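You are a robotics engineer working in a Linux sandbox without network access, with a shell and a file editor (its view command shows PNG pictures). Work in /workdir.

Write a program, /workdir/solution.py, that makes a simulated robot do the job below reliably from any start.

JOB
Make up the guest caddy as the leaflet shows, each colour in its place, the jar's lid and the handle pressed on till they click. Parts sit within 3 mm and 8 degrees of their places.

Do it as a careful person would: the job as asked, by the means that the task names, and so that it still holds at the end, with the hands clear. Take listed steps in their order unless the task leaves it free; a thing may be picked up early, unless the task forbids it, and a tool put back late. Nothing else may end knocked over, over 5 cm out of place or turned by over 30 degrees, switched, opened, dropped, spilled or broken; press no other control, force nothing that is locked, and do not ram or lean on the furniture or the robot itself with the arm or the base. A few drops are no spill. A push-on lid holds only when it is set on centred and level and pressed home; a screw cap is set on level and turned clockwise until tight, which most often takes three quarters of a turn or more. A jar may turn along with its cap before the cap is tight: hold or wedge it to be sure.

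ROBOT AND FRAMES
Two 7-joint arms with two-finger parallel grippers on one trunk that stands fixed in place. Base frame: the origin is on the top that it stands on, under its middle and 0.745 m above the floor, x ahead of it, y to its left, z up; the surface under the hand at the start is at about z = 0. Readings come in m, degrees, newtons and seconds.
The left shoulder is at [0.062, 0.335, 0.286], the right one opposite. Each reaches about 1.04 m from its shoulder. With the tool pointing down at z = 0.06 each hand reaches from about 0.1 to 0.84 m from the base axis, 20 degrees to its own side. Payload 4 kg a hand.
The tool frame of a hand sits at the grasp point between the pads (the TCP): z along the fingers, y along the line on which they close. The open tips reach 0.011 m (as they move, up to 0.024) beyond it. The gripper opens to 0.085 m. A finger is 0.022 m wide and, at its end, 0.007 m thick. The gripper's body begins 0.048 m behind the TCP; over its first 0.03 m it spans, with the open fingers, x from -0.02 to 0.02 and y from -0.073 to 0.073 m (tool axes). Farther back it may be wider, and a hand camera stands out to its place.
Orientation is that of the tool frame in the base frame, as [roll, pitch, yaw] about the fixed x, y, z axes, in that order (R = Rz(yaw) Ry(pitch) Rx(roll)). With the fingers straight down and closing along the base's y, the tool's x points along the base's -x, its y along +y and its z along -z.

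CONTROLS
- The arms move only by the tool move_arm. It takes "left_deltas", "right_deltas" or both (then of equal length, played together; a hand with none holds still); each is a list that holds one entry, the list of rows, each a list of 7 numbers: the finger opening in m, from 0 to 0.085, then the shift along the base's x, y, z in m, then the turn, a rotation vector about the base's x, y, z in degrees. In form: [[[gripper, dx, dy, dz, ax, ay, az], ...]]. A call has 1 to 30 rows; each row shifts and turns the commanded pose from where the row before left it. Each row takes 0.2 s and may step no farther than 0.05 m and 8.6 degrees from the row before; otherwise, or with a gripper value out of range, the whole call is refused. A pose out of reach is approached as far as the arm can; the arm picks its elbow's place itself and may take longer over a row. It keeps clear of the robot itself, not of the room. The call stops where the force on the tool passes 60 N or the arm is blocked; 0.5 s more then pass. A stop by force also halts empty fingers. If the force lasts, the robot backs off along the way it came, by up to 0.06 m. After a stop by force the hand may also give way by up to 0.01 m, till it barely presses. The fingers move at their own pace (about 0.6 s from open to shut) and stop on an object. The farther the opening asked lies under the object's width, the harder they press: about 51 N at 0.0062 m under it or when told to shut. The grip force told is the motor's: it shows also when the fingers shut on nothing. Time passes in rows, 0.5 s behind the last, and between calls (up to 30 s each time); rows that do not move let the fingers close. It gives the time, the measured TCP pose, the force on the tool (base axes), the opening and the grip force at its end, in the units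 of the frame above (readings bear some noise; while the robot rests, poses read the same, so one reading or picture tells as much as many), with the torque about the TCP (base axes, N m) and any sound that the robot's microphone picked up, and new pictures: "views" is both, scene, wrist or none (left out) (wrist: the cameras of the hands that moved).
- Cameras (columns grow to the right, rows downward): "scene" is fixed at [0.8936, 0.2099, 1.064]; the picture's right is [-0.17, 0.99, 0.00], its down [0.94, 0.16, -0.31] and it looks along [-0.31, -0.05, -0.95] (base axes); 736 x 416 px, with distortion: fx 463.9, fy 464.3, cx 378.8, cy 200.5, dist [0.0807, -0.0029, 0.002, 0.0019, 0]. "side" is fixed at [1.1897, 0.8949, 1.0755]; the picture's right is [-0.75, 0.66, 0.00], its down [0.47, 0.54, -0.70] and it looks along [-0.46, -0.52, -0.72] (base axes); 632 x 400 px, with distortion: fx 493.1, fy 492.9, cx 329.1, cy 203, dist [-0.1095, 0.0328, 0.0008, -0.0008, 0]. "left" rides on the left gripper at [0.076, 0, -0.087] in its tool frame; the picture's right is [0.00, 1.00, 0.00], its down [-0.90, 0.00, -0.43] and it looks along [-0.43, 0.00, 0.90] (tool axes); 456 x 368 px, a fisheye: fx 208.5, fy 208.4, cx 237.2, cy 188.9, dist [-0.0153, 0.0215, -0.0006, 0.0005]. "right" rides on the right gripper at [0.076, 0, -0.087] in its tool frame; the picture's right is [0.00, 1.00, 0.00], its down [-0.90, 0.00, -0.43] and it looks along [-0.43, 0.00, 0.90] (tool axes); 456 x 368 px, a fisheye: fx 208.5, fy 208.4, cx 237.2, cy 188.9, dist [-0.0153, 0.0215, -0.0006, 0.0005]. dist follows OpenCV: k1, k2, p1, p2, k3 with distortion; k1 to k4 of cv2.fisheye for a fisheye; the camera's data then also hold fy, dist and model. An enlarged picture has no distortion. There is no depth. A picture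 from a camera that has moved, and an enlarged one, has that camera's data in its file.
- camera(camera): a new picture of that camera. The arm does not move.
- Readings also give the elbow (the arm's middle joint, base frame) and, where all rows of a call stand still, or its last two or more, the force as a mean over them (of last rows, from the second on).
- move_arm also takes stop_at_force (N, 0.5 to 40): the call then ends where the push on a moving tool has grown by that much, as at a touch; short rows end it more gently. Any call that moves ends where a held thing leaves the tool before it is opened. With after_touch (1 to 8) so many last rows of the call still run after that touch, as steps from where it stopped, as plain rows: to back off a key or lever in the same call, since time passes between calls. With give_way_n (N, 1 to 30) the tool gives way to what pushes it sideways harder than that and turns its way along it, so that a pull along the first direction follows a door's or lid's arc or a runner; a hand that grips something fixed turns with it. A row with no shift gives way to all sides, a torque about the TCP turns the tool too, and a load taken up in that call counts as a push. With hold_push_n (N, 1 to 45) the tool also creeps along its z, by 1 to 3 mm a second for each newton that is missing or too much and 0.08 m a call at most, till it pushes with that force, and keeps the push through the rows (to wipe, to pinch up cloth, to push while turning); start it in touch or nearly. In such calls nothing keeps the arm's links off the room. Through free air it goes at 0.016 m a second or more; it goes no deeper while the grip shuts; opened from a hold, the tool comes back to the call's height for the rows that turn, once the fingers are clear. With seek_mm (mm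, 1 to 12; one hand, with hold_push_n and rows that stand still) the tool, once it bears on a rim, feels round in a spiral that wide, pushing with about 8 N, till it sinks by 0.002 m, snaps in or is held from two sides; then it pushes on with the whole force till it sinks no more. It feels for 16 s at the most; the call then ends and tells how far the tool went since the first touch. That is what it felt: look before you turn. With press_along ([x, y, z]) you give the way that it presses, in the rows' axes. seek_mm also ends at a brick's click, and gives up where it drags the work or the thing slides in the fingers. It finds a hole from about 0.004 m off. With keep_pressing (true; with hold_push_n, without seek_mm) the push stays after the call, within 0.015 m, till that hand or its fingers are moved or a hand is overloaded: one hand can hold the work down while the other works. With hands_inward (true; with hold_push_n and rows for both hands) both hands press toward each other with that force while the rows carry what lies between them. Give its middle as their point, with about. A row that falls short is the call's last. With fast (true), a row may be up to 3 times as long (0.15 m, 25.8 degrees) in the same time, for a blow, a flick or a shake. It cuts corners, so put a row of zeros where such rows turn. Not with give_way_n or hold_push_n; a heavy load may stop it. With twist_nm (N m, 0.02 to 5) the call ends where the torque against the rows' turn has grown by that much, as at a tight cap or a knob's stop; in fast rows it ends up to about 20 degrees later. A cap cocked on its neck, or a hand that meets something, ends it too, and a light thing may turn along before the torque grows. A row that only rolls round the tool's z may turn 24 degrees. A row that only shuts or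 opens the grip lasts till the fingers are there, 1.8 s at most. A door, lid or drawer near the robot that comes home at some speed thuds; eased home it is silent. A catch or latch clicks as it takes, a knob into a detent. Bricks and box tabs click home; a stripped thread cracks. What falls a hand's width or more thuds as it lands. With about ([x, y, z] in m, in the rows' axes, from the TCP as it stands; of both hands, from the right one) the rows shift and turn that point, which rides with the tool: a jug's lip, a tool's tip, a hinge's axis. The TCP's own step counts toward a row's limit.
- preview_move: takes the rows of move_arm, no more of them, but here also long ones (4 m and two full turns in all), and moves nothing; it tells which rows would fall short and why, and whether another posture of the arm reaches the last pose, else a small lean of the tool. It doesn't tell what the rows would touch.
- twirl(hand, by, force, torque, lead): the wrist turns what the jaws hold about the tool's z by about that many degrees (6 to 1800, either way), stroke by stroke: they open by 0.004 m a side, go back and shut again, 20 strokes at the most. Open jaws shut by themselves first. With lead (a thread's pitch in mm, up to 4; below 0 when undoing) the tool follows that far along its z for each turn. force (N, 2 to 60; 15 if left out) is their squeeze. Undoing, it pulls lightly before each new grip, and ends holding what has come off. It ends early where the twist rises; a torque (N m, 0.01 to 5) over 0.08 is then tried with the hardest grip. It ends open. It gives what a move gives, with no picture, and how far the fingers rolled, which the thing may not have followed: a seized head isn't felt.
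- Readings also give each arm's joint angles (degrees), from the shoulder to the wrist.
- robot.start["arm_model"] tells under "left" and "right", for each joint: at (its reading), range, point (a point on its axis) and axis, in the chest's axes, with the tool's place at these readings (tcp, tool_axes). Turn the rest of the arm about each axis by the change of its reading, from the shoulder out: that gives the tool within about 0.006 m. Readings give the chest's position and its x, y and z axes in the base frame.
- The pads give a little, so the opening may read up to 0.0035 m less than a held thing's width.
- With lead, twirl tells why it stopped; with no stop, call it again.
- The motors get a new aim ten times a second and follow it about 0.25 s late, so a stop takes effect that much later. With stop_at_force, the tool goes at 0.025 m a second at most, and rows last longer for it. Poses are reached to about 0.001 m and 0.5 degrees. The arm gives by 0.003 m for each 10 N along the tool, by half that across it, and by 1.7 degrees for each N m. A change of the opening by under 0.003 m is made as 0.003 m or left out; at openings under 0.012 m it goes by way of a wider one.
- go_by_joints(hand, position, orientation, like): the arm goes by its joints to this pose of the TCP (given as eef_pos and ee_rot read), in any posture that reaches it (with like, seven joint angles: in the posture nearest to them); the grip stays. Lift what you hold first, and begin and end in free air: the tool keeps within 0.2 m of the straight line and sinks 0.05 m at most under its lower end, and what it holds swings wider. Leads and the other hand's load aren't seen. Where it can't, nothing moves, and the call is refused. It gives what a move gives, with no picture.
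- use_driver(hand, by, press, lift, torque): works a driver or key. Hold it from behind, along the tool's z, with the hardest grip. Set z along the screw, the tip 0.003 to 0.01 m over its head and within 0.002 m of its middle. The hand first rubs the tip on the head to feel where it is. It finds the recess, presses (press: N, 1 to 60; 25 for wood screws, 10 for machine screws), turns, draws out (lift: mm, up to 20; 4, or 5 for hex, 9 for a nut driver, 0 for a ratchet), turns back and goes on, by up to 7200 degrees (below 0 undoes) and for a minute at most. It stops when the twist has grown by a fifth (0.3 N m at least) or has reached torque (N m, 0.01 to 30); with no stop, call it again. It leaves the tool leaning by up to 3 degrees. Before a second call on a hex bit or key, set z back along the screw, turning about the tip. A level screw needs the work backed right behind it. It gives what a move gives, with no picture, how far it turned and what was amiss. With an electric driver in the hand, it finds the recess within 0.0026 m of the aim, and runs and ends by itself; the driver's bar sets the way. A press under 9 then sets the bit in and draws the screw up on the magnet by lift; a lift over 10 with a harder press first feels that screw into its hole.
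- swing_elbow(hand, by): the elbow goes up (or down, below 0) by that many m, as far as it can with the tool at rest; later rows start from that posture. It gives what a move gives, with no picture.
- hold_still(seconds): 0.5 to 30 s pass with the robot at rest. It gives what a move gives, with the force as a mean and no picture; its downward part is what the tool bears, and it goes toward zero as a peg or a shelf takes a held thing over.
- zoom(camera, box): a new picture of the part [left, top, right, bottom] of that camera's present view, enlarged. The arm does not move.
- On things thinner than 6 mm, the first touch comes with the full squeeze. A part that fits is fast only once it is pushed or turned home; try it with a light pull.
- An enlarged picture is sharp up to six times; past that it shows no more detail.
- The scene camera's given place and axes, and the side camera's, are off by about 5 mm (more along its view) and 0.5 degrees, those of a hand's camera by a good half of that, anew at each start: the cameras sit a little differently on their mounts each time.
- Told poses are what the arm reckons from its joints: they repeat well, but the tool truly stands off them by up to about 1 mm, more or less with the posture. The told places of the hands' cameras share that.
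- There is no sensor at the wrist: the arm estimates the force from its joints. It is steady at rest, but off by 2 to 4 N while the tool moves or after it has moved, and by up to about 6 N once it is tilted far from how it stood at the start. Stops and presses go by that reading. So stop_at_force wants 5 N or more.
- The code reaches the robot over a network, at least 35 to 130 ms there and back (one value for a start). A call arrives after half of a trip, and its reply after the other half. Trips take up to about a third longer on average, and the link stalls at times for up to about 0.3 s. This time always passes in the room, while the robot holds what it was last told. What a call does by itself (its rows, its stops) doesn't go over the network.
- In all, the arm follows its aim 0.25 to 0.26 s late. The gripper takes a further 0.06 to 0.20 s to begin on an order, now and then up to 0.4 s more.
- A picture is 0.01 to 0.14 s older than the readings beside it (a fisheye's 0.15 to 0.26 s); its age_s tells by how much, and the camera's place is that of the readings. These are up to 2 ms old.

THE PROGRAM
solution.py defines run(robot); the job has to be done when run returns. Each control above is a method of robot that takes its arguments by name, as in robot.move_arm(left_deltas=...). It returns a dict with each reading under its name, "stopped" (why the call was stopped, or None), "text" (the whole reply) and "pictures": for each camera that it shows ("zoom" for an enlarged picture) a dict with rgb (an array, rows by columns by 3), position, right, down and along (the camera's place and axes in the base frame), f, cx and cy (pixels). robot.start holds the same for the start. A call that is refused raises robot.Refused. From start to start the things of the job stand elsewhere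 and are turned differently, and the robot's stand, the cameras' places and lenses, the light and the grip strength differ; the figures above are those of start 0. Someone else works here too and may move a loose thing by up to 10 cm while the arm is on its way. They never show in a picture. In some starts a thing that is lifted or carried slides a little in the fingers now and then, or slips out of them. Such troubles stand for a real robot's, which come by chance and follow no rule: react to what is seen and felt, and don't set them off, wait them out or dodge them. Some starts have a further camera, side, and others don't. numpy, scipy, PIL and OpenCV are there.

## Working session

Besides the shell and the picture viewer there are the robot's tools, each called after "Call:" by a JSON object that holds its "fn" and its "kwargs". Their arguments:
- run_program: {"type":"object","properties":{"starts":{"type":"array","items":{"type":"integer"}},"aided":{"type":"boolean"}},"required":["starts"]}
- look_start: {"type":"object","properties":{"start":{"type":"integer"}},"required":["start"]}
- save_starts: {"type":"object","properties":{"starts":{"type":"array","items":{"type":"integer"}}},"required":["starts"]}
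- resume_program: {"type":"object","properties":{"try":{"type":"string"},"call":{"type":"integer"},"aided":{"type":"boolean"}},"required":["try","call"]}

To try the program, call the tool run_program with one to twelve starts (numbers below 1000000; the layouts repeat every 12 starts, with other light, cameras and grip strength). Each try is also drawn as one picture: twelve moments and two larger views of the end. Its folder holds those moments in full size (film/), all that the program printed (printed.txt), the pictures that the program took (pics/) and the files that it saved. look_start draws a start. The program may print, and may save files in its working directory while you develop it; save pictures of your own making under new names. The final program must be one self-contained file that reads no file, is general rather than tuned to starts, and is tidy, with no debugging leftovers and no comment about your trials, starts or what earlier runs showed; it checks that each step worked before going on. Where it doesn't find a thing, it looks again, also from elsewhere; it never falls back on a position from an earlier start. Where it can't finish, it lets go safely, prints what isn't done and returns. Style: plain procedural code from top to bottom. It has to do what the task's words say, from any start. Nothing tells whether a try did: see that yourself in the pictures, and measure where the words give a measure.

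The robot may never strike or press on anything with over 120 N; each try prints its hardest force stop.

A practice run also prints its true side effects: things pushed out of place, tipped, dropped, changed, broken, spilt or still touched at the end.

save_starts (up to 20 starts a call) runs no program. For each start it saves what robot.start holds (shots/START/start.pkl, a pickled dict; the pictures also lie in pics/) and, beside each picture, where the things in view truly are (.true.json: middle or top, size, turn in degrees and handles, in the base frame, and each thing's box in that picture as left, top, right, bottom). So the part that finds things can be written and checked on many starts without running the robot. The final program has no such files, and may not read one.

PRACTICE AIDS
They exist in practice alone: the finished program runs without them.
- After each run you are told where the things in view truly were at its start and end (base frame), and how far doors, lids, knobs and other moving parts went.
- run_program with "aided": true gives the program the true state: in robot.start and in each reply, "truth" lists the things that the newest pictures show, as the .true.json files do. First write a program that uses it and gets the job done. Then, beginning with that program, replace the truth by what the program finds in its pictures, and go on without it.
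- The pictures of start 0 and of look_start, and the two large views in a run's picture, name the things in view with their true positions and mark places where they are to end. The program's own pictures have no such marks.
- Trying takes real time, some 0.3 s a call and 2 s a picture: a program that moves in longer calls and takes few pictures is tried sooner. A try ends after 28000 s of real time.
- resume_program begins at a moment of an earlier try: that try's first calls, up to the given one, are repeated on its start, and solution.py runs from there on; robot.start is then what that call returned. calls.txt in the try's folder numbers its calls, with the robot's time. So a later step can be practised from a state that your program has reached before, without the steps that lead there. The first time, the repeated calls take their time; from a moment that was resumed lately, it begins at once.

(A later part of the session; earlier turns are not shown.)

View /workdir/dev/a.png

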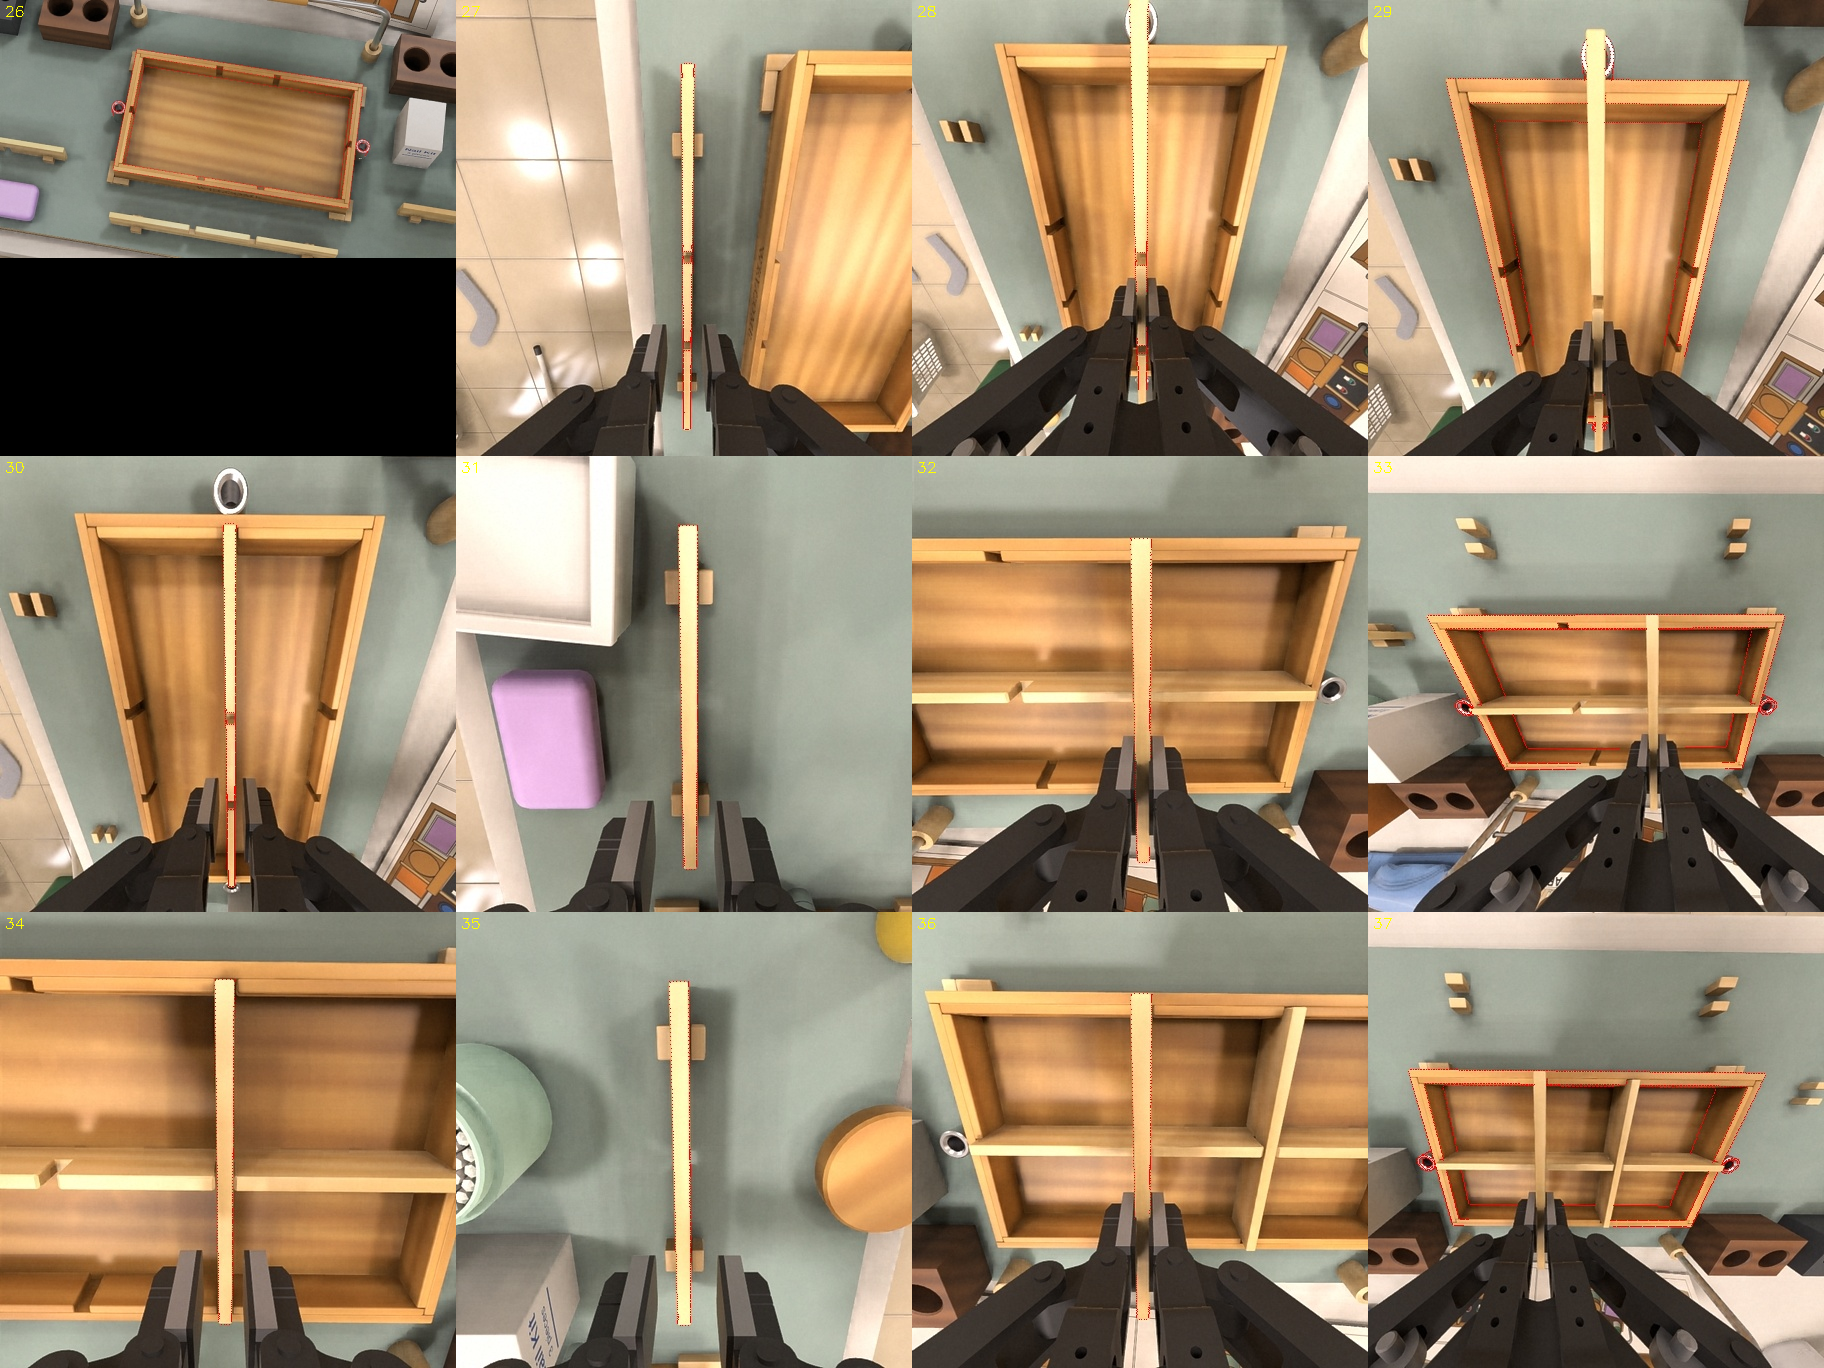

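```bash
cd /workdir && wc -l src/* && cat src/10_shapes.py
```

```text
  263 src/10_shapes.py
  172 src/20_vision.py
  197 src/25_find.py
  229 src/30_motion.py
  127 src/40_plan.py
  287 src/50_job.py
 1275 total
"""Makes up the guest caddy in the order of its leaflet.

Every part has a small model of its edges. The parts are found by colour, measured by fitting
the model to enlarged pictures, measured again in the hand, and lowered in under force watch.
The tray's frame has its origin on the mat under the tray's middle, x toward the front row,
y along the tray. A part's frame has its origin in the middle of its underside.
"""
from types import SimpleNamespace

import cv2
import numpy as np
from scipy.optimize import least_squares
from scipy.spatial import cKDTree
from scipy.spatial.transform import Rotation

MM = 0.001
DEG = np.pi / 180
HANDS = ("left", "right")
SHOULDER = {"left": np.array([0.062, 0.335, 0.286]), "right": np.array([0.062, -0.335, 0.286])}
HAND_LENGTH = 0.307
ARM_REACH = 0.705
OPEN = 0.085
MAT_Z = 0.012
FLOOR = 4.3

state = SimpleNamespace()


# ---------------------------------------------------------------- frames

def frame(x=0.0, y=0.0, z=0.0, yaw=0.0):
    pose = np.eye(4)
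    pose[:3, :3] = Rotation.from_euler("z", yaw, degrees=True).as_matrix()
    pose[:3, 3] = x, y, z
    return pose


def twist(six):
    """The pose that shifts by six[:3] and turns by the rotation vector six[3:]."""
    pose = np.eye(4)
    pose[:3, :3] = Rotation.from_rotvec(six[3:]).as_matrix()
    pose[:3, 3] = six[:3]
    return pose


def turned(axis, degrees):
    return twist(np.r_[0, 0, 0, np.eye(3)[axis] * degrees * DEG])


def inverse(pose):
    return np.linalg.inv(pose)


def carry(pose, points):
    return np.asarray(points) @ pose[:3, :3].T + pose[:3, 3]


def raised(pose, height):
    return frame(z=height) @ pose


def yaw_of(pose):
    """Heading of a pose, taken from its y axis, which is level for parts and tools alike."""
    return np.degrees(np.arctan2(-pose[0, 1], pose[1, 1]))


def tilt_of(pose):
    return np.degrees(np.arccos(np.clip(pose[2, 2], -1, 1)))


def turn_between(start, end):
    return Rotation.from_matrix(end[:3, :3] @ start[:3, :3].T).as_rotvec(degrees=True)


def pointing_down(x, y, z, yaw):
    return frame(x, y, z, yaw) @ turned(1, 180)


# ---------------------------------------------------------------- models, in mm

def block(middle, half, edges=True):
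    return ("box" if edges else "mass", np.array(middle) * MM, np.array(half) * MM)


def rod(middle, radius, half, axis=2, ends=False):
    return ("drum" if ends else "rod", np.array(middle) * MM, radius * MM, half * MM, axis)


def line(start, end):
    return ("line", np.array(start) * MM, np.array(end) * MM)


def ring(middle, radius):
    return ("ring", np.array(middle) * MM, radius * MM)


def rectangle(a, b, z):
    return [edge for s in (-1, 1) for edge in (line((s * a, -b, z), (s * a, b, z)),
                                               line((-a, s * b, z), (a, s * b, z)))]


def tray_shape():
    shape = rectangle(73.5, 130.9, 30) + rectangle(64.85, 122.1, 30) + rectangle(64.55, 121.8, FLOOR)
    for s in (-1, 1):
        shape += [block((s * 69.1, 0, 15), (4.4, 130.9, 15), False),
                  block((0, s * 126.4, 15), (73.5, 4.5, 15), False),
                  rod((0, s * 138.5, 17), 7.5, 11.5), ring((0, s * 138.5, 30.6), 7.5),
                  ring((0, s * 138.5, 30.6), 6), ring((0, s * 138.5, 28.9), 4.6)]
        for side in (-3.7, 3.7):
            shape.append(line((side, s * 122, 30), (side, s * 126, 30)))
            shape += [line((s * 64.8, y + side, 30), (s * 68.8, y + side, 30)) for y in (-33.2, 33.2)]
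    return shape


def divider_shape(half_length, notches, low, high):
    shape = [block((0, 0, 17), (2.9, half_length, 16.9))]
    for y in [notch + side for notch in notches for side in (-3.7, 3.7)]:
        shape += [line((x, y, low), (x, y, high)) for x in (-2.9, 2.9)]
        shape += [line((-2.9, y, z), (2.9, y, z)) for z in (low, high)]
    return shape


def holder_shape(half_length, hole_y, hole_radius):
    holes = [ring((0, s * hole_y, 43.8), hole_radius) for s in (-1, 1)]
    return [block((0, 0, 22), (28.9, half_length, 21.9))] + holes


def soap_shape(radius=6.5):
    core = np.array([20, 31, 11]) - radius
    shape = []
    for k in range(3):
        u, v = np.eye(3)[(k + 1) % 3], np.eye(3)[(k + 2) % 3]
        shape.append(block((0, 0, 11), core + radius * np.eye(3)[k], False))
        shape += [rod((a * u + b * v) * core + (0, 0, 11), radius, core[k], k) for a in (-1, 1) for b in (-1, 1)]
    return shape


def handle_shape():
    shape = [rod((0, 0, 126), 9, 50, 1, True)]
    for s in (-1, 1):
        shape += [rod((0, s * 138.5, 53), 4, 53), rod((0, s * 85, 125), 4, 35, 1),
                  block((0, s * 130, 116), (4, 10, 10), False)]
    return shape


SHAPES = {
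    "tray": tray_shape(),
    "long divider": divider_shape(124.4, (-33.2, 33.2), 17, 33.9),
    "short divider": divider_shape(67.4, (0,), 0.1, 17),
    "bottle block": holder_shape(40.9, 19.75, 15),
    "brush block": holder_shape(28.4, 15, 6.2),
    "dish": [block((0, 0, 22), (28.9, 40.9, 21.9))] + rectangle(23, 34, 43.9),
    "bottle": [rod((0, 0, 31.3), 13.5, 31, 2, True), rod((0, 0, 75.3), 11, 8, 2, True),
               rod((0, 0, 65), 10, 3)],
    "brush": [rod((0, 0, 48), 4.9, 48), block((0, 0, 115), (2.1, 4.6, 12.8)),
              block((6.35, 0, 115.8), (4.2, 4.05, 10))],
    "jar": [rod((0, 0, 25), 27.4, 24.7, 2, True), rod((0, 0, 53.5), 24.4, 4),
            ring((0, 0, 57.5), 24.4), ring((0, 0, 57.5), 22.3)],
    "lid": [rod((0, 0, 6.6), 27.45, 6.5, 2, True), ring((0, 0, 14.9), 26.1)],
    "soap": soap_shape(),
    "carton": [block((0, 0, 35), (27.5, 20, 34.9))],
    "handle": handle_shape(),
}


def tip_of(opening):
    """How far the finger tips reach beyond the TCP: they swing on an arc."""
    return np.sqrt(0.0575 ** 2 - (0.037 - (0.0854 - opening) / 2) ** 2) - 0.033


def gripper_shape(opening):
    """Boxes round the fingers, knuckles, body, camera and wrist, in the tool's frame."""
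    pad, tip = opening / MM / 2, tip_of(opening) / MM
    spans = [(-20, 20, -65, 65, -90, -52), (-40, 40, -40, 40, -150, -63),
             (40, 100, -24, 24, -125, -72), (-48, 48, -48, 48, -320, -130)]
    for low, high, depth, x in ((0, 13, 7.5, 11), (13, 24, 11, 11), (24, 38, 17, 14), (38, 62, 32, 20)):
        inner = pad + (3 if low >= 38 else 0)
        spans += [(-x, x, *sorted((s * inner, s * (pad + depth))), tip - high, tip - low) for s in (-1, 1)]
    spans = np.array(spans, float)
    return [block((s[::2] + s[1::2]) / 2, (s[1::2] - s[::2]) / 2, False) for s in spans]


def extent(piece):
    """Middle and half sizes of the box round a solid piece of a model; None for a mere edge."""
    if piece[0] in ("box", "mass"):
        return piece[1], piece[2]
    if piece[0] in ("rod", "drum"):
        return piece[1], np.where(np.arange(3) == piece[4], piece[3], piece[2])
    return None


CORNERS = np.array([(a, b, c) for a in (-1, 1) for b in (-1, 1) for c in (-1, 1)])


def bounds(shape):
    """Middle and half sizes of the box round a whole model."""
    corners = np.vstack([e[0] + CORNERS * e[1] for e in map(extent, shape) if e])
    return (corners.max(0) + corners.min(0)) / 2, (corners.max(0) - corners.min(0)) / 2


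def outline(shape, eye, step):
    """Points on the edges and silhouettes of a model as seen from eye, and the edges' directions."""
    points, directions = [], []

    def add_line(start, end):
        length = np.linalg.norm(end - start)
        count = max(2, int(length / step))
        margin = min(0.2, 0.0015 / length)
        points.append(start + np.linspace(margin, 1 - margin, count)[:, None] * (end - start))
        directions.append(np.tile((end - start) / length, (count, 1)))

    def add_ring(middle, radius, k):
        u, v = np.eye(3)[(k + 1) % 3], np.eye(3)[(k + 2) % 3]
        angle = np.linspace(0, 2 * np.pi, max(16, int(2 * np.pi * radius / step)), endpoint=False)[:, None]
        points.append(middle + radius * (np.cos(angle) * u + np.sin(angle) * v))
        directions.append(np.cos(angle) * v - np.sin(angle) * u)

    for kind, first, *rest in shape:
        if kind == "line":
            add_line(first, rest[0])
        elif kind == "ring":
            add_ring(first, rest[0], 2)
        elif kind == "box":
            for k in range(3):
                for corner in CORNERS[CORNERS[:, k] < 0]:
                    add_line(first + corner * rest[0], first + (corner + 2 * np.eye(3)[k]) * rest[0])
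        elif kind in ("rod", "drum"):
            radius, half, k = rest
            axis = np.eye(3)[k]
            toward = (eye - first) * (1 - axis)
            distance = np.linalg.norm(toward)
            for s in (-1, 1):
                if kind == "drum":
                    add_ring(first + s * half * axis, radius, k)
                if distance > radius:
                    near = radius / distance
                    flank = radius * (near * toward + s * np.sqrt(1 - near ** 2) * np.cross(axis, toward)) / distance
                    add_line(first + flank - half * axis, first + flank + half * axis)
    return np.vstack(points), np.vstack(directions)


def hidden_by(shape, pose, eye, points, swell=-0.3 * MM):
    """Which of the points lie behind a model at that pose, as seen from eye."""
    back = inverse(pose)
    eye = carry(back, eye)
    rays = carry(back, points) - eye
    rays[np.abs(rays) < 1e-9] = 1e-9
    hidden = np.zeros(len(rays), bool)
    for piece in shape:
        if not extent(piece):
            continue
        middle, half = extent(piece)
        origin = eye - middle
        a, b = (-half - swell - origin) / rays, (half + swell - origin) / rays
        enter, leave = np.minimum(a, b).max(1), np.maximum(a, b).min(1)
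        if piece[0] in ("rod", "drum"):
            flat = np.arange(3) != piece[4]
            square, mixed = (rays[:, flat] ** 2).sum(1), rays[:, flat] @ origin[flat]
            root = np.sqrt(np.maximum(mixed ** 2 - square * (origin[flat] @ origin[flat] - (piece[2] + swell) ** 2), 0))
            enter, leave = np.maximum(enter, (-mixed - root) / square), np.minimum(leave, (root - mixed) / square)
        hidden |= (enter < leave) & (enter < 1) & (leave > 0)
    return hidden
```

```bash
cd /workdir && cat src/20_vision.py src/25_find.py
```

```text
# ---------------------------------------------------------------- pictures

def told_pose(picture):
    pose = np.eye(4)
    u, _, vt = np.linalg.svd(np.array([picture["right"], picture["down"], picture["along"]]).T)
    pose[:3, :3], pose[:3, 3] = u @ vt, picture["position"]
    return pose


def make_view(camera, picture):
    """A picture with its camera's corrected pose and the hands that may stand in its way."""
    rgb = np.asarray(picture["rgb"], np.float32)
    told = told_pose(picture)
    return SimpleNamespace(camera=camera, lens=picture, told=told, pose=told @ state.mount[camera],
                           soft=cv2.GaussianBlur(16 * np.sqrt(rgb + 8), (0, 0), 0.8),
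                           hands=[(gripper_shape(width_of(h)), tool_pose(h), h) for h in HANDS])


def project(lens, pose, points):
    """Pixels of points for a camera at that pose; far outside the picture for points behind it."""
    local = (np.asarray(points) - pose[:3, 3]) @ pose[:3, :3]
    ahead = np.maximum(local[..., 2], 1e-4)
    x, y = local[..., 0] / ahead, local[..., 1] / ahead
    square = x * x + y * y
    if lens.get("model") == "fisheye":
        radius = np.sqrt(square) + 1e-9
        angle = np.arctan(radius)
        scale = angle * np.polyval([*lens["dist"][::-1], 1], angle ** 2) / radius
        x, y = x * scale, y * scale
    elif lens.get("model") == "radial":
        k1, k2, p1, p2, k3 = lens["dist"]
        scale = np.polyval([k3, k2, k1, 1], np.minimum(square, 2))
        x, y = (x * scale + 2 * p1 * x * y + p2 * (square + 2 * x * x),
                y * scale + p1 * (square + 2 * y * y) + 2 * p2 * x * y)
    return np.stack([lens["f"] * x + lens["cx"] - 0.5, lens.get("fy", lens["f"]) * y + lens["cy"] - 0.5], -1)


def pixels_at(view, image, points):
    """The picture's values at a two-dimensional array of points."""
    where = np.clip(project(view.lens, view.pose, points), -1e4, 1e4).astype(np.float32)
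    return cv2.remap(image, where[..., 0], where[..., 1], cv2.INTER_LINEAR, borderMode=cv2.BORDER_REPLICATE)


def in_sight(view, points, cover=()):
    """Which points lie in the picture and behind neither a hand nor one of the covering models."""
    where = project(view.lens, view.pose, points)
    seen = ((where > 3) & (where < np.array(view.soft.shape[1::-1]) - 4)).all(1)
    if view.lens.get("model") == "fisheye":
        seen &= np.hypot(*(where - (view.lens["cx"], view.lens["cy"])).T) < 1.08 * view.lens["f"]
    for shape, pose, hand in view.hands:
        own = hand == view.camera
        pieces = shape[:1] + shape[4:] if own else shape
        seen[seen] = ~hidden_by(pieces, pose, view.pose[:3, 3], points[seen], (0.5 if own else 6) * MM)
    for shape, pose in cover:
        seen[seen] = ~hidden_by(shape, pose, view.pose[:3, 3], points[seen])
    return seen


def look(camera):
    state.now = state.now | state.robot.camera(camera=camera)
    return make_view(camera, state.now["pictures"][camera])


def look_at(camera, points):
    """An enlarged picture round the points; the whole picture if they are out of its field."""
    lens = state.robot.start["pictures"][camera]
    told = tool_pose(camera) @ state.seat[camera] if camera in HANDS else told_pose(lens)
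    where = project(lens, told @ state.mount[camera], points)
    size = np.array(lens["rgb"].shape[1::-1])
    low, high = np.clip(where.min(0) - 2, 0, size), np.clip(where.max(0) + 2, 0, size)
    if (high - low).min() < 4:
        return look(camera)
    grow = np.maximum(40 - (high - low), 0) / 2
    box = np.r_[np.maximum(low - grow, 0), np.minimum(high + grow, size)]
    state.now = state.now | state.robot.zoom(camera=camera, box=box.tolist())
    return make_view(camera, state.now["pictures"]["zoom"])


def box_round(shape, pose, margin):
    middle, half = bounds(shape)
    return carry(pose, middle + CORNERS * (half + margin))


# ---------------------------------------------------------------- fitting a model to pictures

STEPS = 41


def edge_profiles(shape, pose, views, reach, cover):
    """Edge strength across the model's visible edges, up to reach to either side of each point.

    Returns the points, the directions of search, the profiles and each point's size of a pixel.
    """
    found = []
    spacing = max(1.5 * MM, bounds(shape)[1].max() / 30)
    for view in views:
        eye = view.pose[:3, 3]
        points, along = outline(shape, carry(inverse(pose), eye), spacing)
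        points, along = carry(pose, points), along @ pose[:3, :3].T
        rays = points - eye
        across = np.cross(rays, along)
        lean = np.linalg.norm(across, axis=1) / np.linalg.norm(rays, axis=1)
        keep = (lean > 0.15) & in_sight(view, points, [(shape, pose), *cover])
        if not keep.any():
            continue
        points, along, across, lean = points[keep], along[keep], across[keep], lean[keep]
        across /= np.linalg.norm(across, axis=1)[:, None]
        shift = project(view.lens, view.pose, points + 1e-4 * across) - project(view.lens, view.pose, points)
        pixel = 1e-4 / np.linalg.norm(shift, axis=1)
        stride = np.maximum(pixel, reach / (STEPS // 2))[:, None, None] * 0.7
        grid = points[:, None] + np.linspace(-reach, reach, STEPS)[:, None] * across[:, None]
        slide = np.minimum(2.5 * pixel / lean, 1.5 * MM)[:, None, None] * along[:, None]
        change = sum(s * pixels_at(view, view.soft, grid + s * stride * across[:, None] + k * slide)
                     for s in (-1, 1) for k in (-1, 0, 1))
        found.append((points, across, np.linalg.norm(change, axis=2) / 3, pixel))
    return [np.concatenate(column) for column in zip(*found)]


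def fit(shape, pose, views, doubt, axes=None, cover=()):
    """Fits a model's pose to the edges in the views.

    doubt is how far the pose may be off: three shifts (mm) and three turns (degrees), in the
    axes and about the origin of the frame axes (by default level, at the model's middle).
    Returns the pose and the share of the visible outline that lies on an edge.
    """
    doubt = np.array(doubt) * np.repeat([MM, DEG], 3) + 1e-7
    middle, half = bounds(shape)
    axes = frame(*carry(pose, middle)) if axes is None else axes
    start, moved = inverse(axes) @ pose, np.zeros(6)
    draws = np.random.default_rng(0).uniform(-1, 1, (1500, 6))
    draws *= np.linspace(0, 1, len(draws))[:, None] ** 0.2
    spread = max(doubt[:3].max(), doubt[3:].max() * half.max())
    scales = [0.5 ** k for k in range(7) if spread * 0.5 ** k > 0.7 * MM]
    support = 0.0
    for scale in scales + [0, 0, 0]:
        reach = max(1.5 * spread * scale, 1.6 * MM)
        profiles = edge_profiles(shape, pose, views, reach, cover)
        if not profiles or len(profiles[0]) < 12:
            return pose, 0.0
        points, across, strength, pixel = profiles
        across = across @ axes[:3, :3]
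        effect = np.c_[across, np.cross(carry(inverse(axes), points) - moved[:3], across)]
        level = strength / (strength + 10)
        rows = np.arange(len(points))
        if scale:
            some = rows[::1 + len(rows) // 500]
            level = cv2.GaussianBlur(level, (0, 1), 1.5)
            step = np.zeros(6)
            for share in (1, 0.5, 0.25):
                tries = step + draws * doubt * scale * share
                index = np.rint((tries @ effect[some].T / reach + 1) * (STEPS // 2)).astype(int)
                score = level[some, np.clip(index, 0, STEPS - 1)].mean(1)
                step = tries[np.argmax(score - 0.01 * (((moved + tries) / doubt) ** 2).sum(1))]
        else:
            offsets = np.linspace(-reach, reach, STEPS)
            peaks = (strength >= np.roll(strength, 1, 1)) & (strength > np.roll(strength, -1, 1))
            peaks[:, [0, -1]] = False
            slack = np.maximum(pixel, 0.25 * MM)
            best = (peaks * level * np.exp(-0.5 * (offsets / (slack[:, None] + 0.4 * MM)) ** 2)).argmax(1)
            real = peaks[rows, best] & (strength[rows, best] > 4)
            weight, step = real * level[rows, best] / slack ** 2, np.zeros(6)
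            for _ in range(4):
                miss = offsets[best] - effect @ step
                trust = weight / (1 + (miss / slack) ** 2) / 10
                normal = effect.T @ (effect * trust[:, None]) + np.diag(4 / doubt ** 2)
                step = np.linalg.solve(normal, effect.T @ (trust * offsets[best]) - 4 * moved / doubt ** 2)
            support = np.mean(real & (np.abs(miss) < slack + 0.15 * MM))
        turn = Rotation.from_rotvec(step[3:]) * Rotation.from_rotvec(moved[3:])
        moved = np.r_[moved[:3] + step[:3], turn.as_rotvec()]
        pose = axes @ twist(moved) @ start
    return pose, support


# ---------------------------------------------------------------- finding things

def spot_tray(view):
    """The tray's rough pose from a far view: a wooden oblong on the mat, the long divider before it."""
    cell = 0.005
    x, y = np.meshgrid(np.arange(0.1, 1.0, cell), np.arange(-0.7, 0.7, cell), indexing="ij")
    ground = np.stack([x, y, np.full_like(x, MAT_Z + 0.02)], -1)
    colour = np.log(pixels_at(view, view.soft, ground))
    wood = np.clip(2 * colour[..., 0] - colour[..., 1] - colour[..., 2], -0.1, 0.55)
    wood[~in_sight(view, ground.reshape(-1, 3)).reshape(x.shape)] = 0.2
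    u, v = np.meshgrid(*[np.arange(-40, 41) * cell] * 2, indexing="ij")
    best = (-np.inf, None)
    for yaw in range(0, 360, 3):
        a, b = np.moveaxis(carry(frame(yaw=-yaw), np.stack([u, v, 0 * u], -1))[..., :2], -1, 0)
        inside = (np.abs(a) < 0.074) & (np.abs(b) < 0.131)
        border = (np.abs(a) < 0.105) & (np.abs(b) < 0.16) & ~inside
        front, back = [(np.abs(a - s * 0.123) < 0.008) & (np.abs(b) < 0.12) for s in (1, -1)]
        pattern = inside / inside.sum() - border / border.sum() + 0.3 * (front / front.sum() - back / back.sum())
        score = cv2.filter2D(wood, -1, pattern.astype(np.float32))
        at = np.unravel_index(score.argmax(), score.shape)
        if score[at] > best[0]:
            best = (score[at], frame(x[at], y[at], MAT_Z, yaw))
    return best[1], best[0]


# Colours as logarithms against the mat's: red over green, blue over green, brightness.
PAINTS = {
    "pine": (0.22, -0.24, 0.35), "bamboo": (0.33, -0.41, 0.32), "brown": (0.33, -0.12, -0.25),
    "slate": (0.06, 0.1, -0.4), "white": (0.09, 0.05, 0.65), "lavender": (0.24, 0.32, 0.7),
    "green": (-0.35, -0.31, 0), "yellow": (0.22, -0.68, 0.2), "blue": (-0.27, 0.42, 0),
    "pink": (0.48, 0.2, 0.35), "teal": (-0.55, 0.04, -0.2), "red": (0.9, -0.06, -0.25),
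    "orange": (0.5, -0.58, 0.15), "speckled": (0.09, 0.04, 0.35),
}

# The piece of a model that carries its colour, where that is not the first one.
PAINTED = {"brush": rod((0, 0, 68), 4.9, 32), "soap": block((0, 0, 11), (19, 30, 9)),
           "bottle": rod((0, 0, 42), 12.5, 40), "jar": rod((0, 0, 55), 22, 2)}

ROUND = ("bottle", "jar", "lid")

# The ways in which a part can rest; the first is upright.
ATTITUDES = {"box": [np.eye(4), turned(0, 90), turned(1, 90)], "bottle": [np.eye(4), turned(0, 90)],
             "brush": [np.eye(4), turned(0, 90)], "jar": [np.eye(4)], "lid": [np.eye(4)], "soap": [np.eye(4)],
             "handle": [np.eye(4)], "long divider": [np.eye(4)], "short divider": [np.eye(4)]}
TABLE = (-0.26, -0.5), (0.19, 0.5)


def tints(soft):
    level = 2 * np.log(soft)
    return np.stack([level[..., 0] - level[..., 1], level[..., 2] - level[..., 1], level.mean(-1)], -1)


def note_mat_colour(view):
    points = carry(state.tray, [(x, y, 0) for x in (-0.1, -0.088, 0.088, 0.1) for y in np.linspace(-0.11, 0.11, 12)])
    points = points[in_sight(view, points, [(SHAPES["tray"], state.tray)])]
    if len(points):
        state.mat_tints.setdefault(view.camera, []).extend(tints(pixels_at(view, view.soft, points[None]))[0])


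def likeness(view, points, colour):
    """How like that colour the view is at the points, from 0 to 1."""
    paint = np.array(PAINTS[colour])
    spread = 0.06 + 0.2 * np.hypot(*(paint[:2] - (0.08, 0.05)))
    tint = tints(pixels_at(view, view.soft, points)) - np.median(state.mat_tints[view.camera], 0)
    alike = np.exp(-0.5 * (((tint - paint) / (spread, spread, 0.4)) ** 2).sum(-1))
    if colour == "speckled":
        nearby = [pixels_at(view, view.soft, points + step)[..., 1] for step in CORNERS * (1.5 * MM, 1.5 * MM, 0.5 * MM)]
        alike *= np.minimum(np.std(nearby, 0) / 4, 1)
    return alike


def colour_match(part, pose, views, cover=()):
    middle, half = extent(PAINTED.get(part.kind, SHAPES[part.kind][0]))
    points = carry(pose, middle + np.random.default_rng(0).uniform(-0.7, 0.7, (150, 3)) * half)
    found = np.concatenate([likeness(view, points[None], part.colour)[0][in_sight(view, points, cover)]
                            for view in views])
    return found.mean() if len(found) > 20 else 0.0


def ground_under(point):
    x, y, _ = carry(inverse(state.tray), point)
    if abs(x) < 0.065 and abs(y) < 0.122:
        return MAT_Z + FLOOR * MM
    return MAT_Z if -0.143 < x < 0.154 and abs(y) < 0.409 else 0.0


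def lying(kind, attitude):
    """The pose of a model that rests in that attitude on the plane z = 0, its middle over the origin."""
    middle, half = bounds(SHAPES[kind])
    return frame(z=np.abs(attitude[2, :3]) @ half) @ attitude @ frame(*-middle)


def seen_from_above(part, views, grid, heights, top):
    """Maps over the grid: how much of each column has the part's colour, and the edges at height top.

    An edge is a complex number: its strength, and twice the direction across it.
    """
    size = grid.shape[:2]
    column, edges, seen = np.zeros(size), np.zeros(size, complex), np.full(size, 0.01)
    for view in views:
        layer = grid + (0, 0, top)
        coarse = layer[::4, ::4]
        sight = in_sight(view, coarse.reshape(-1, 3)).reshape(coarse.shape[:2]).astype(float)
        if sight.any():
            sight = cv2.resize(sight, size[::-1], interpolation=cv2.INTER_NEAREST)
            dx, dy = np.gradient(pixels_at(view, view.soft, layer), axis=(0, 1))
            slope = ((dx + 1j * dy) ** 2).sum(2)
            edges += sight * slope / (np.abs(slope) + 40)
            column += sight * np.mean([likeness(view, layer + (0, 0, z - top), part.colour) for z in heights], 0)
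            seen += sight
    return [image.astype(np.float32) for image in (column / seen, edges.real / seen, edges.imag / seen)]


def spot(part, views, low, high, attitude, count):
    """The likeliest poses of a part in that attitude, scored by its colour and the outline of its top.

    low and high are the corners of the patch to search, in the tray's frame.
    """
    cell, shape = 0.002, SHAPES[part.kind]
    piece = PAINTED.get(part.kind, shape[0])
    rest = lying(part.kind, attitude)
    middle, half = carry(rest, extent(piece)[0]), np.abs(rest[:3, :3]) @ extent(piece)[1]
    rest = frame(*-middle[:2]) @ rest
    round_top = piece[0] != "box" and abs(rest[2, piece[4]]) > 0.9
    rim, along = outline(shape, carry(inverse(rest), (0, 0, 9)), cell)
    rim, along = carry(rest, rim), along @ rest[:3, :3].T
    top = rim[np.abs(along[:, 2]) < 0.5, 2].max() if part.kind != "handle" else middle[2]
    keep = (np.abs(along[:, 2]) < 0.5) & (np.abs(rim[:, 2] - top) < 0.004)
    rim, along = rim[keep], along[keep]
    size = int((max(np.hypot(*half[:2]), np.hypot(*rim[:, :2].T).max()) + 0.01) / cell)
    x, y = np.meshgrid(*[np.arange(a - half.max(), b + half.max(), cell) for a, b in zip(low, high)], indexing="ij")
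    grid = carry(state.tray, np.stack([x, y, 0 * x - MAT_Z], -1))
    ground = MAT_Z if np.allclose(attitude, np.eye(4)) else MAT_Z / 2
    column, *edges = seen_from_above(part, views, grid, ground + middle[2] + half[2] * np.array([-0.7, 0, 0.8]),
                                     ground + top)
    offsets = np.stack(np.meshgrid(*[np.arange(-size, size + 1) * cell] * 2, 0, indexing="ij"), -1)[:, :, 0]
    yaws = [0] if round_top else np.arange(0, 360, 2.5 if size > 30 else 6)
    yaws = yaws if part.kind in ("bottle", "brush") else yaws[:(len(yaws) + 1) // 2]
    score, best_yaw = np.zeros(x.shape, np.float32), np.zeros(x.shape)
    for yaw in yaws:
        local = np.abs(carry(frame(yaw=-yaw), offsets)[..., :2])
        outside = np.linalg.norm(local, axis=2) - half[0] if round_top else (local - half[:2]).max(2)
        inside, border = [cv2.filter2D(column, -1, np.float32(mask / mask.sum()))
                          for mask in (outside < 0, (outside > 0.001) & (outside < 0.008))]
        pattern = np.zeros(outside.shape, np.complex64)
        cells = np.rint(carry(frame(yaw=yaw), rim)[:, :2] / cell + size).astype(int)
        np.add.at(pattern, tuple(cells.T), -((along[:, 0] + 1j * along[:, 1]) * np.exp(1j * yaw * DEG)) ** 2 / len(rim))
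        outline_match = cv2.filter2D(edges[0], -1, pattern.real) + cv2.filter2D(edges[1], -1, pattern.imag)
        now = np.sqrt(np.maximum(inside, 0)) * (outline_match + 0.5 * (inside - border))
        best_yaw[now > score], score = yaw, np.maximum(score, now)
    for other, pose in standing_models(part):
        local = carry(frame(*-bounds(other)[0]) @ inverse(pose), grid + (0, 0, MAT_Z + 0.01))
        score[(np.abs(local) < bounds(other)[1] + 0.004).all(2)] = 0
    found = []
    while len(found) < count and score.max() > 0.05:
        at = np.unravel_index(score.argmax(), score.shape)
        place = frame(x[at], y[at], ground_under(grid[at]) - MAT_Z, best_yaw[at])
        found.append((state.tray @ place @ rest, score[at]))
        score[np.hypot(x - x[at], y - y[at]) < max(0.02, 0.7 * half[:2].max())] = 0
    return found


def models_near(pose, without):
    return [model for model in standing_models(without) if np.linalg.norm(model[1][:2, 3] - pose[:2, 3]) < 0.2]


def judge(part, pose, views, doubt):
    """Fits a part to the views from a rough pose. Returns the pose and a mark from 0 to 1 for it."""
    cover = models_near(pose, part)
    doubt = np.array(doubt, float)
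    if part.kind in ROUND and tilt_of(pose) < 20:
        doubt[5] = 0
    pose, support = fit(SHAPES[part.kind], pose, views, doubt, cover=cover)
    return pose, support * min(1, colour_match(part, pose, views, cover) / 0.22)


def search(part, views, low, high):
    """Looks for a part in a patch, first upright, then tipped over. Returns its pose or None."""
    best = (0.0, None)
    for attitude in ATTITUDES.get(part.kind, ATTITUDES["box"]):
        for rough, score in spot(part, views, low, high, attitude, 3):
            for yaw in range(0, 360, 45) if part.kind == "brush" and tilt_of(rough) < 20 else [0]:
                pose, mark = judge(part, rough @ frame(yaw=yaw), views, (6, 6, 3, 0, 0, 25 if part.kind == "brush" else 6))
                if mark > 0.6 and mark + score / 2 > best[0]:
                    best = (mark + score / 2, pose)
        if best[0] > (1.15 if part.kind != "brush" else 0.8):
            break
    return best[1] if best[0] > 0.8 else None


def far_views(low, high):
    """Enlarged pictures of a patch from the scene camera."""
    edges = np.linspace(low[1], high[1], int((high[1] - low[1]) / 0.4) + 2)
    return [look_at("scene", carry(state.tray, [(x, y, z) for x in (low[0], high[0]) for y in (a - 0.03, b + 0.03)
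                                                for z in (0, 0.12)])) for a, b in zip(edges, edges[1:])]
```

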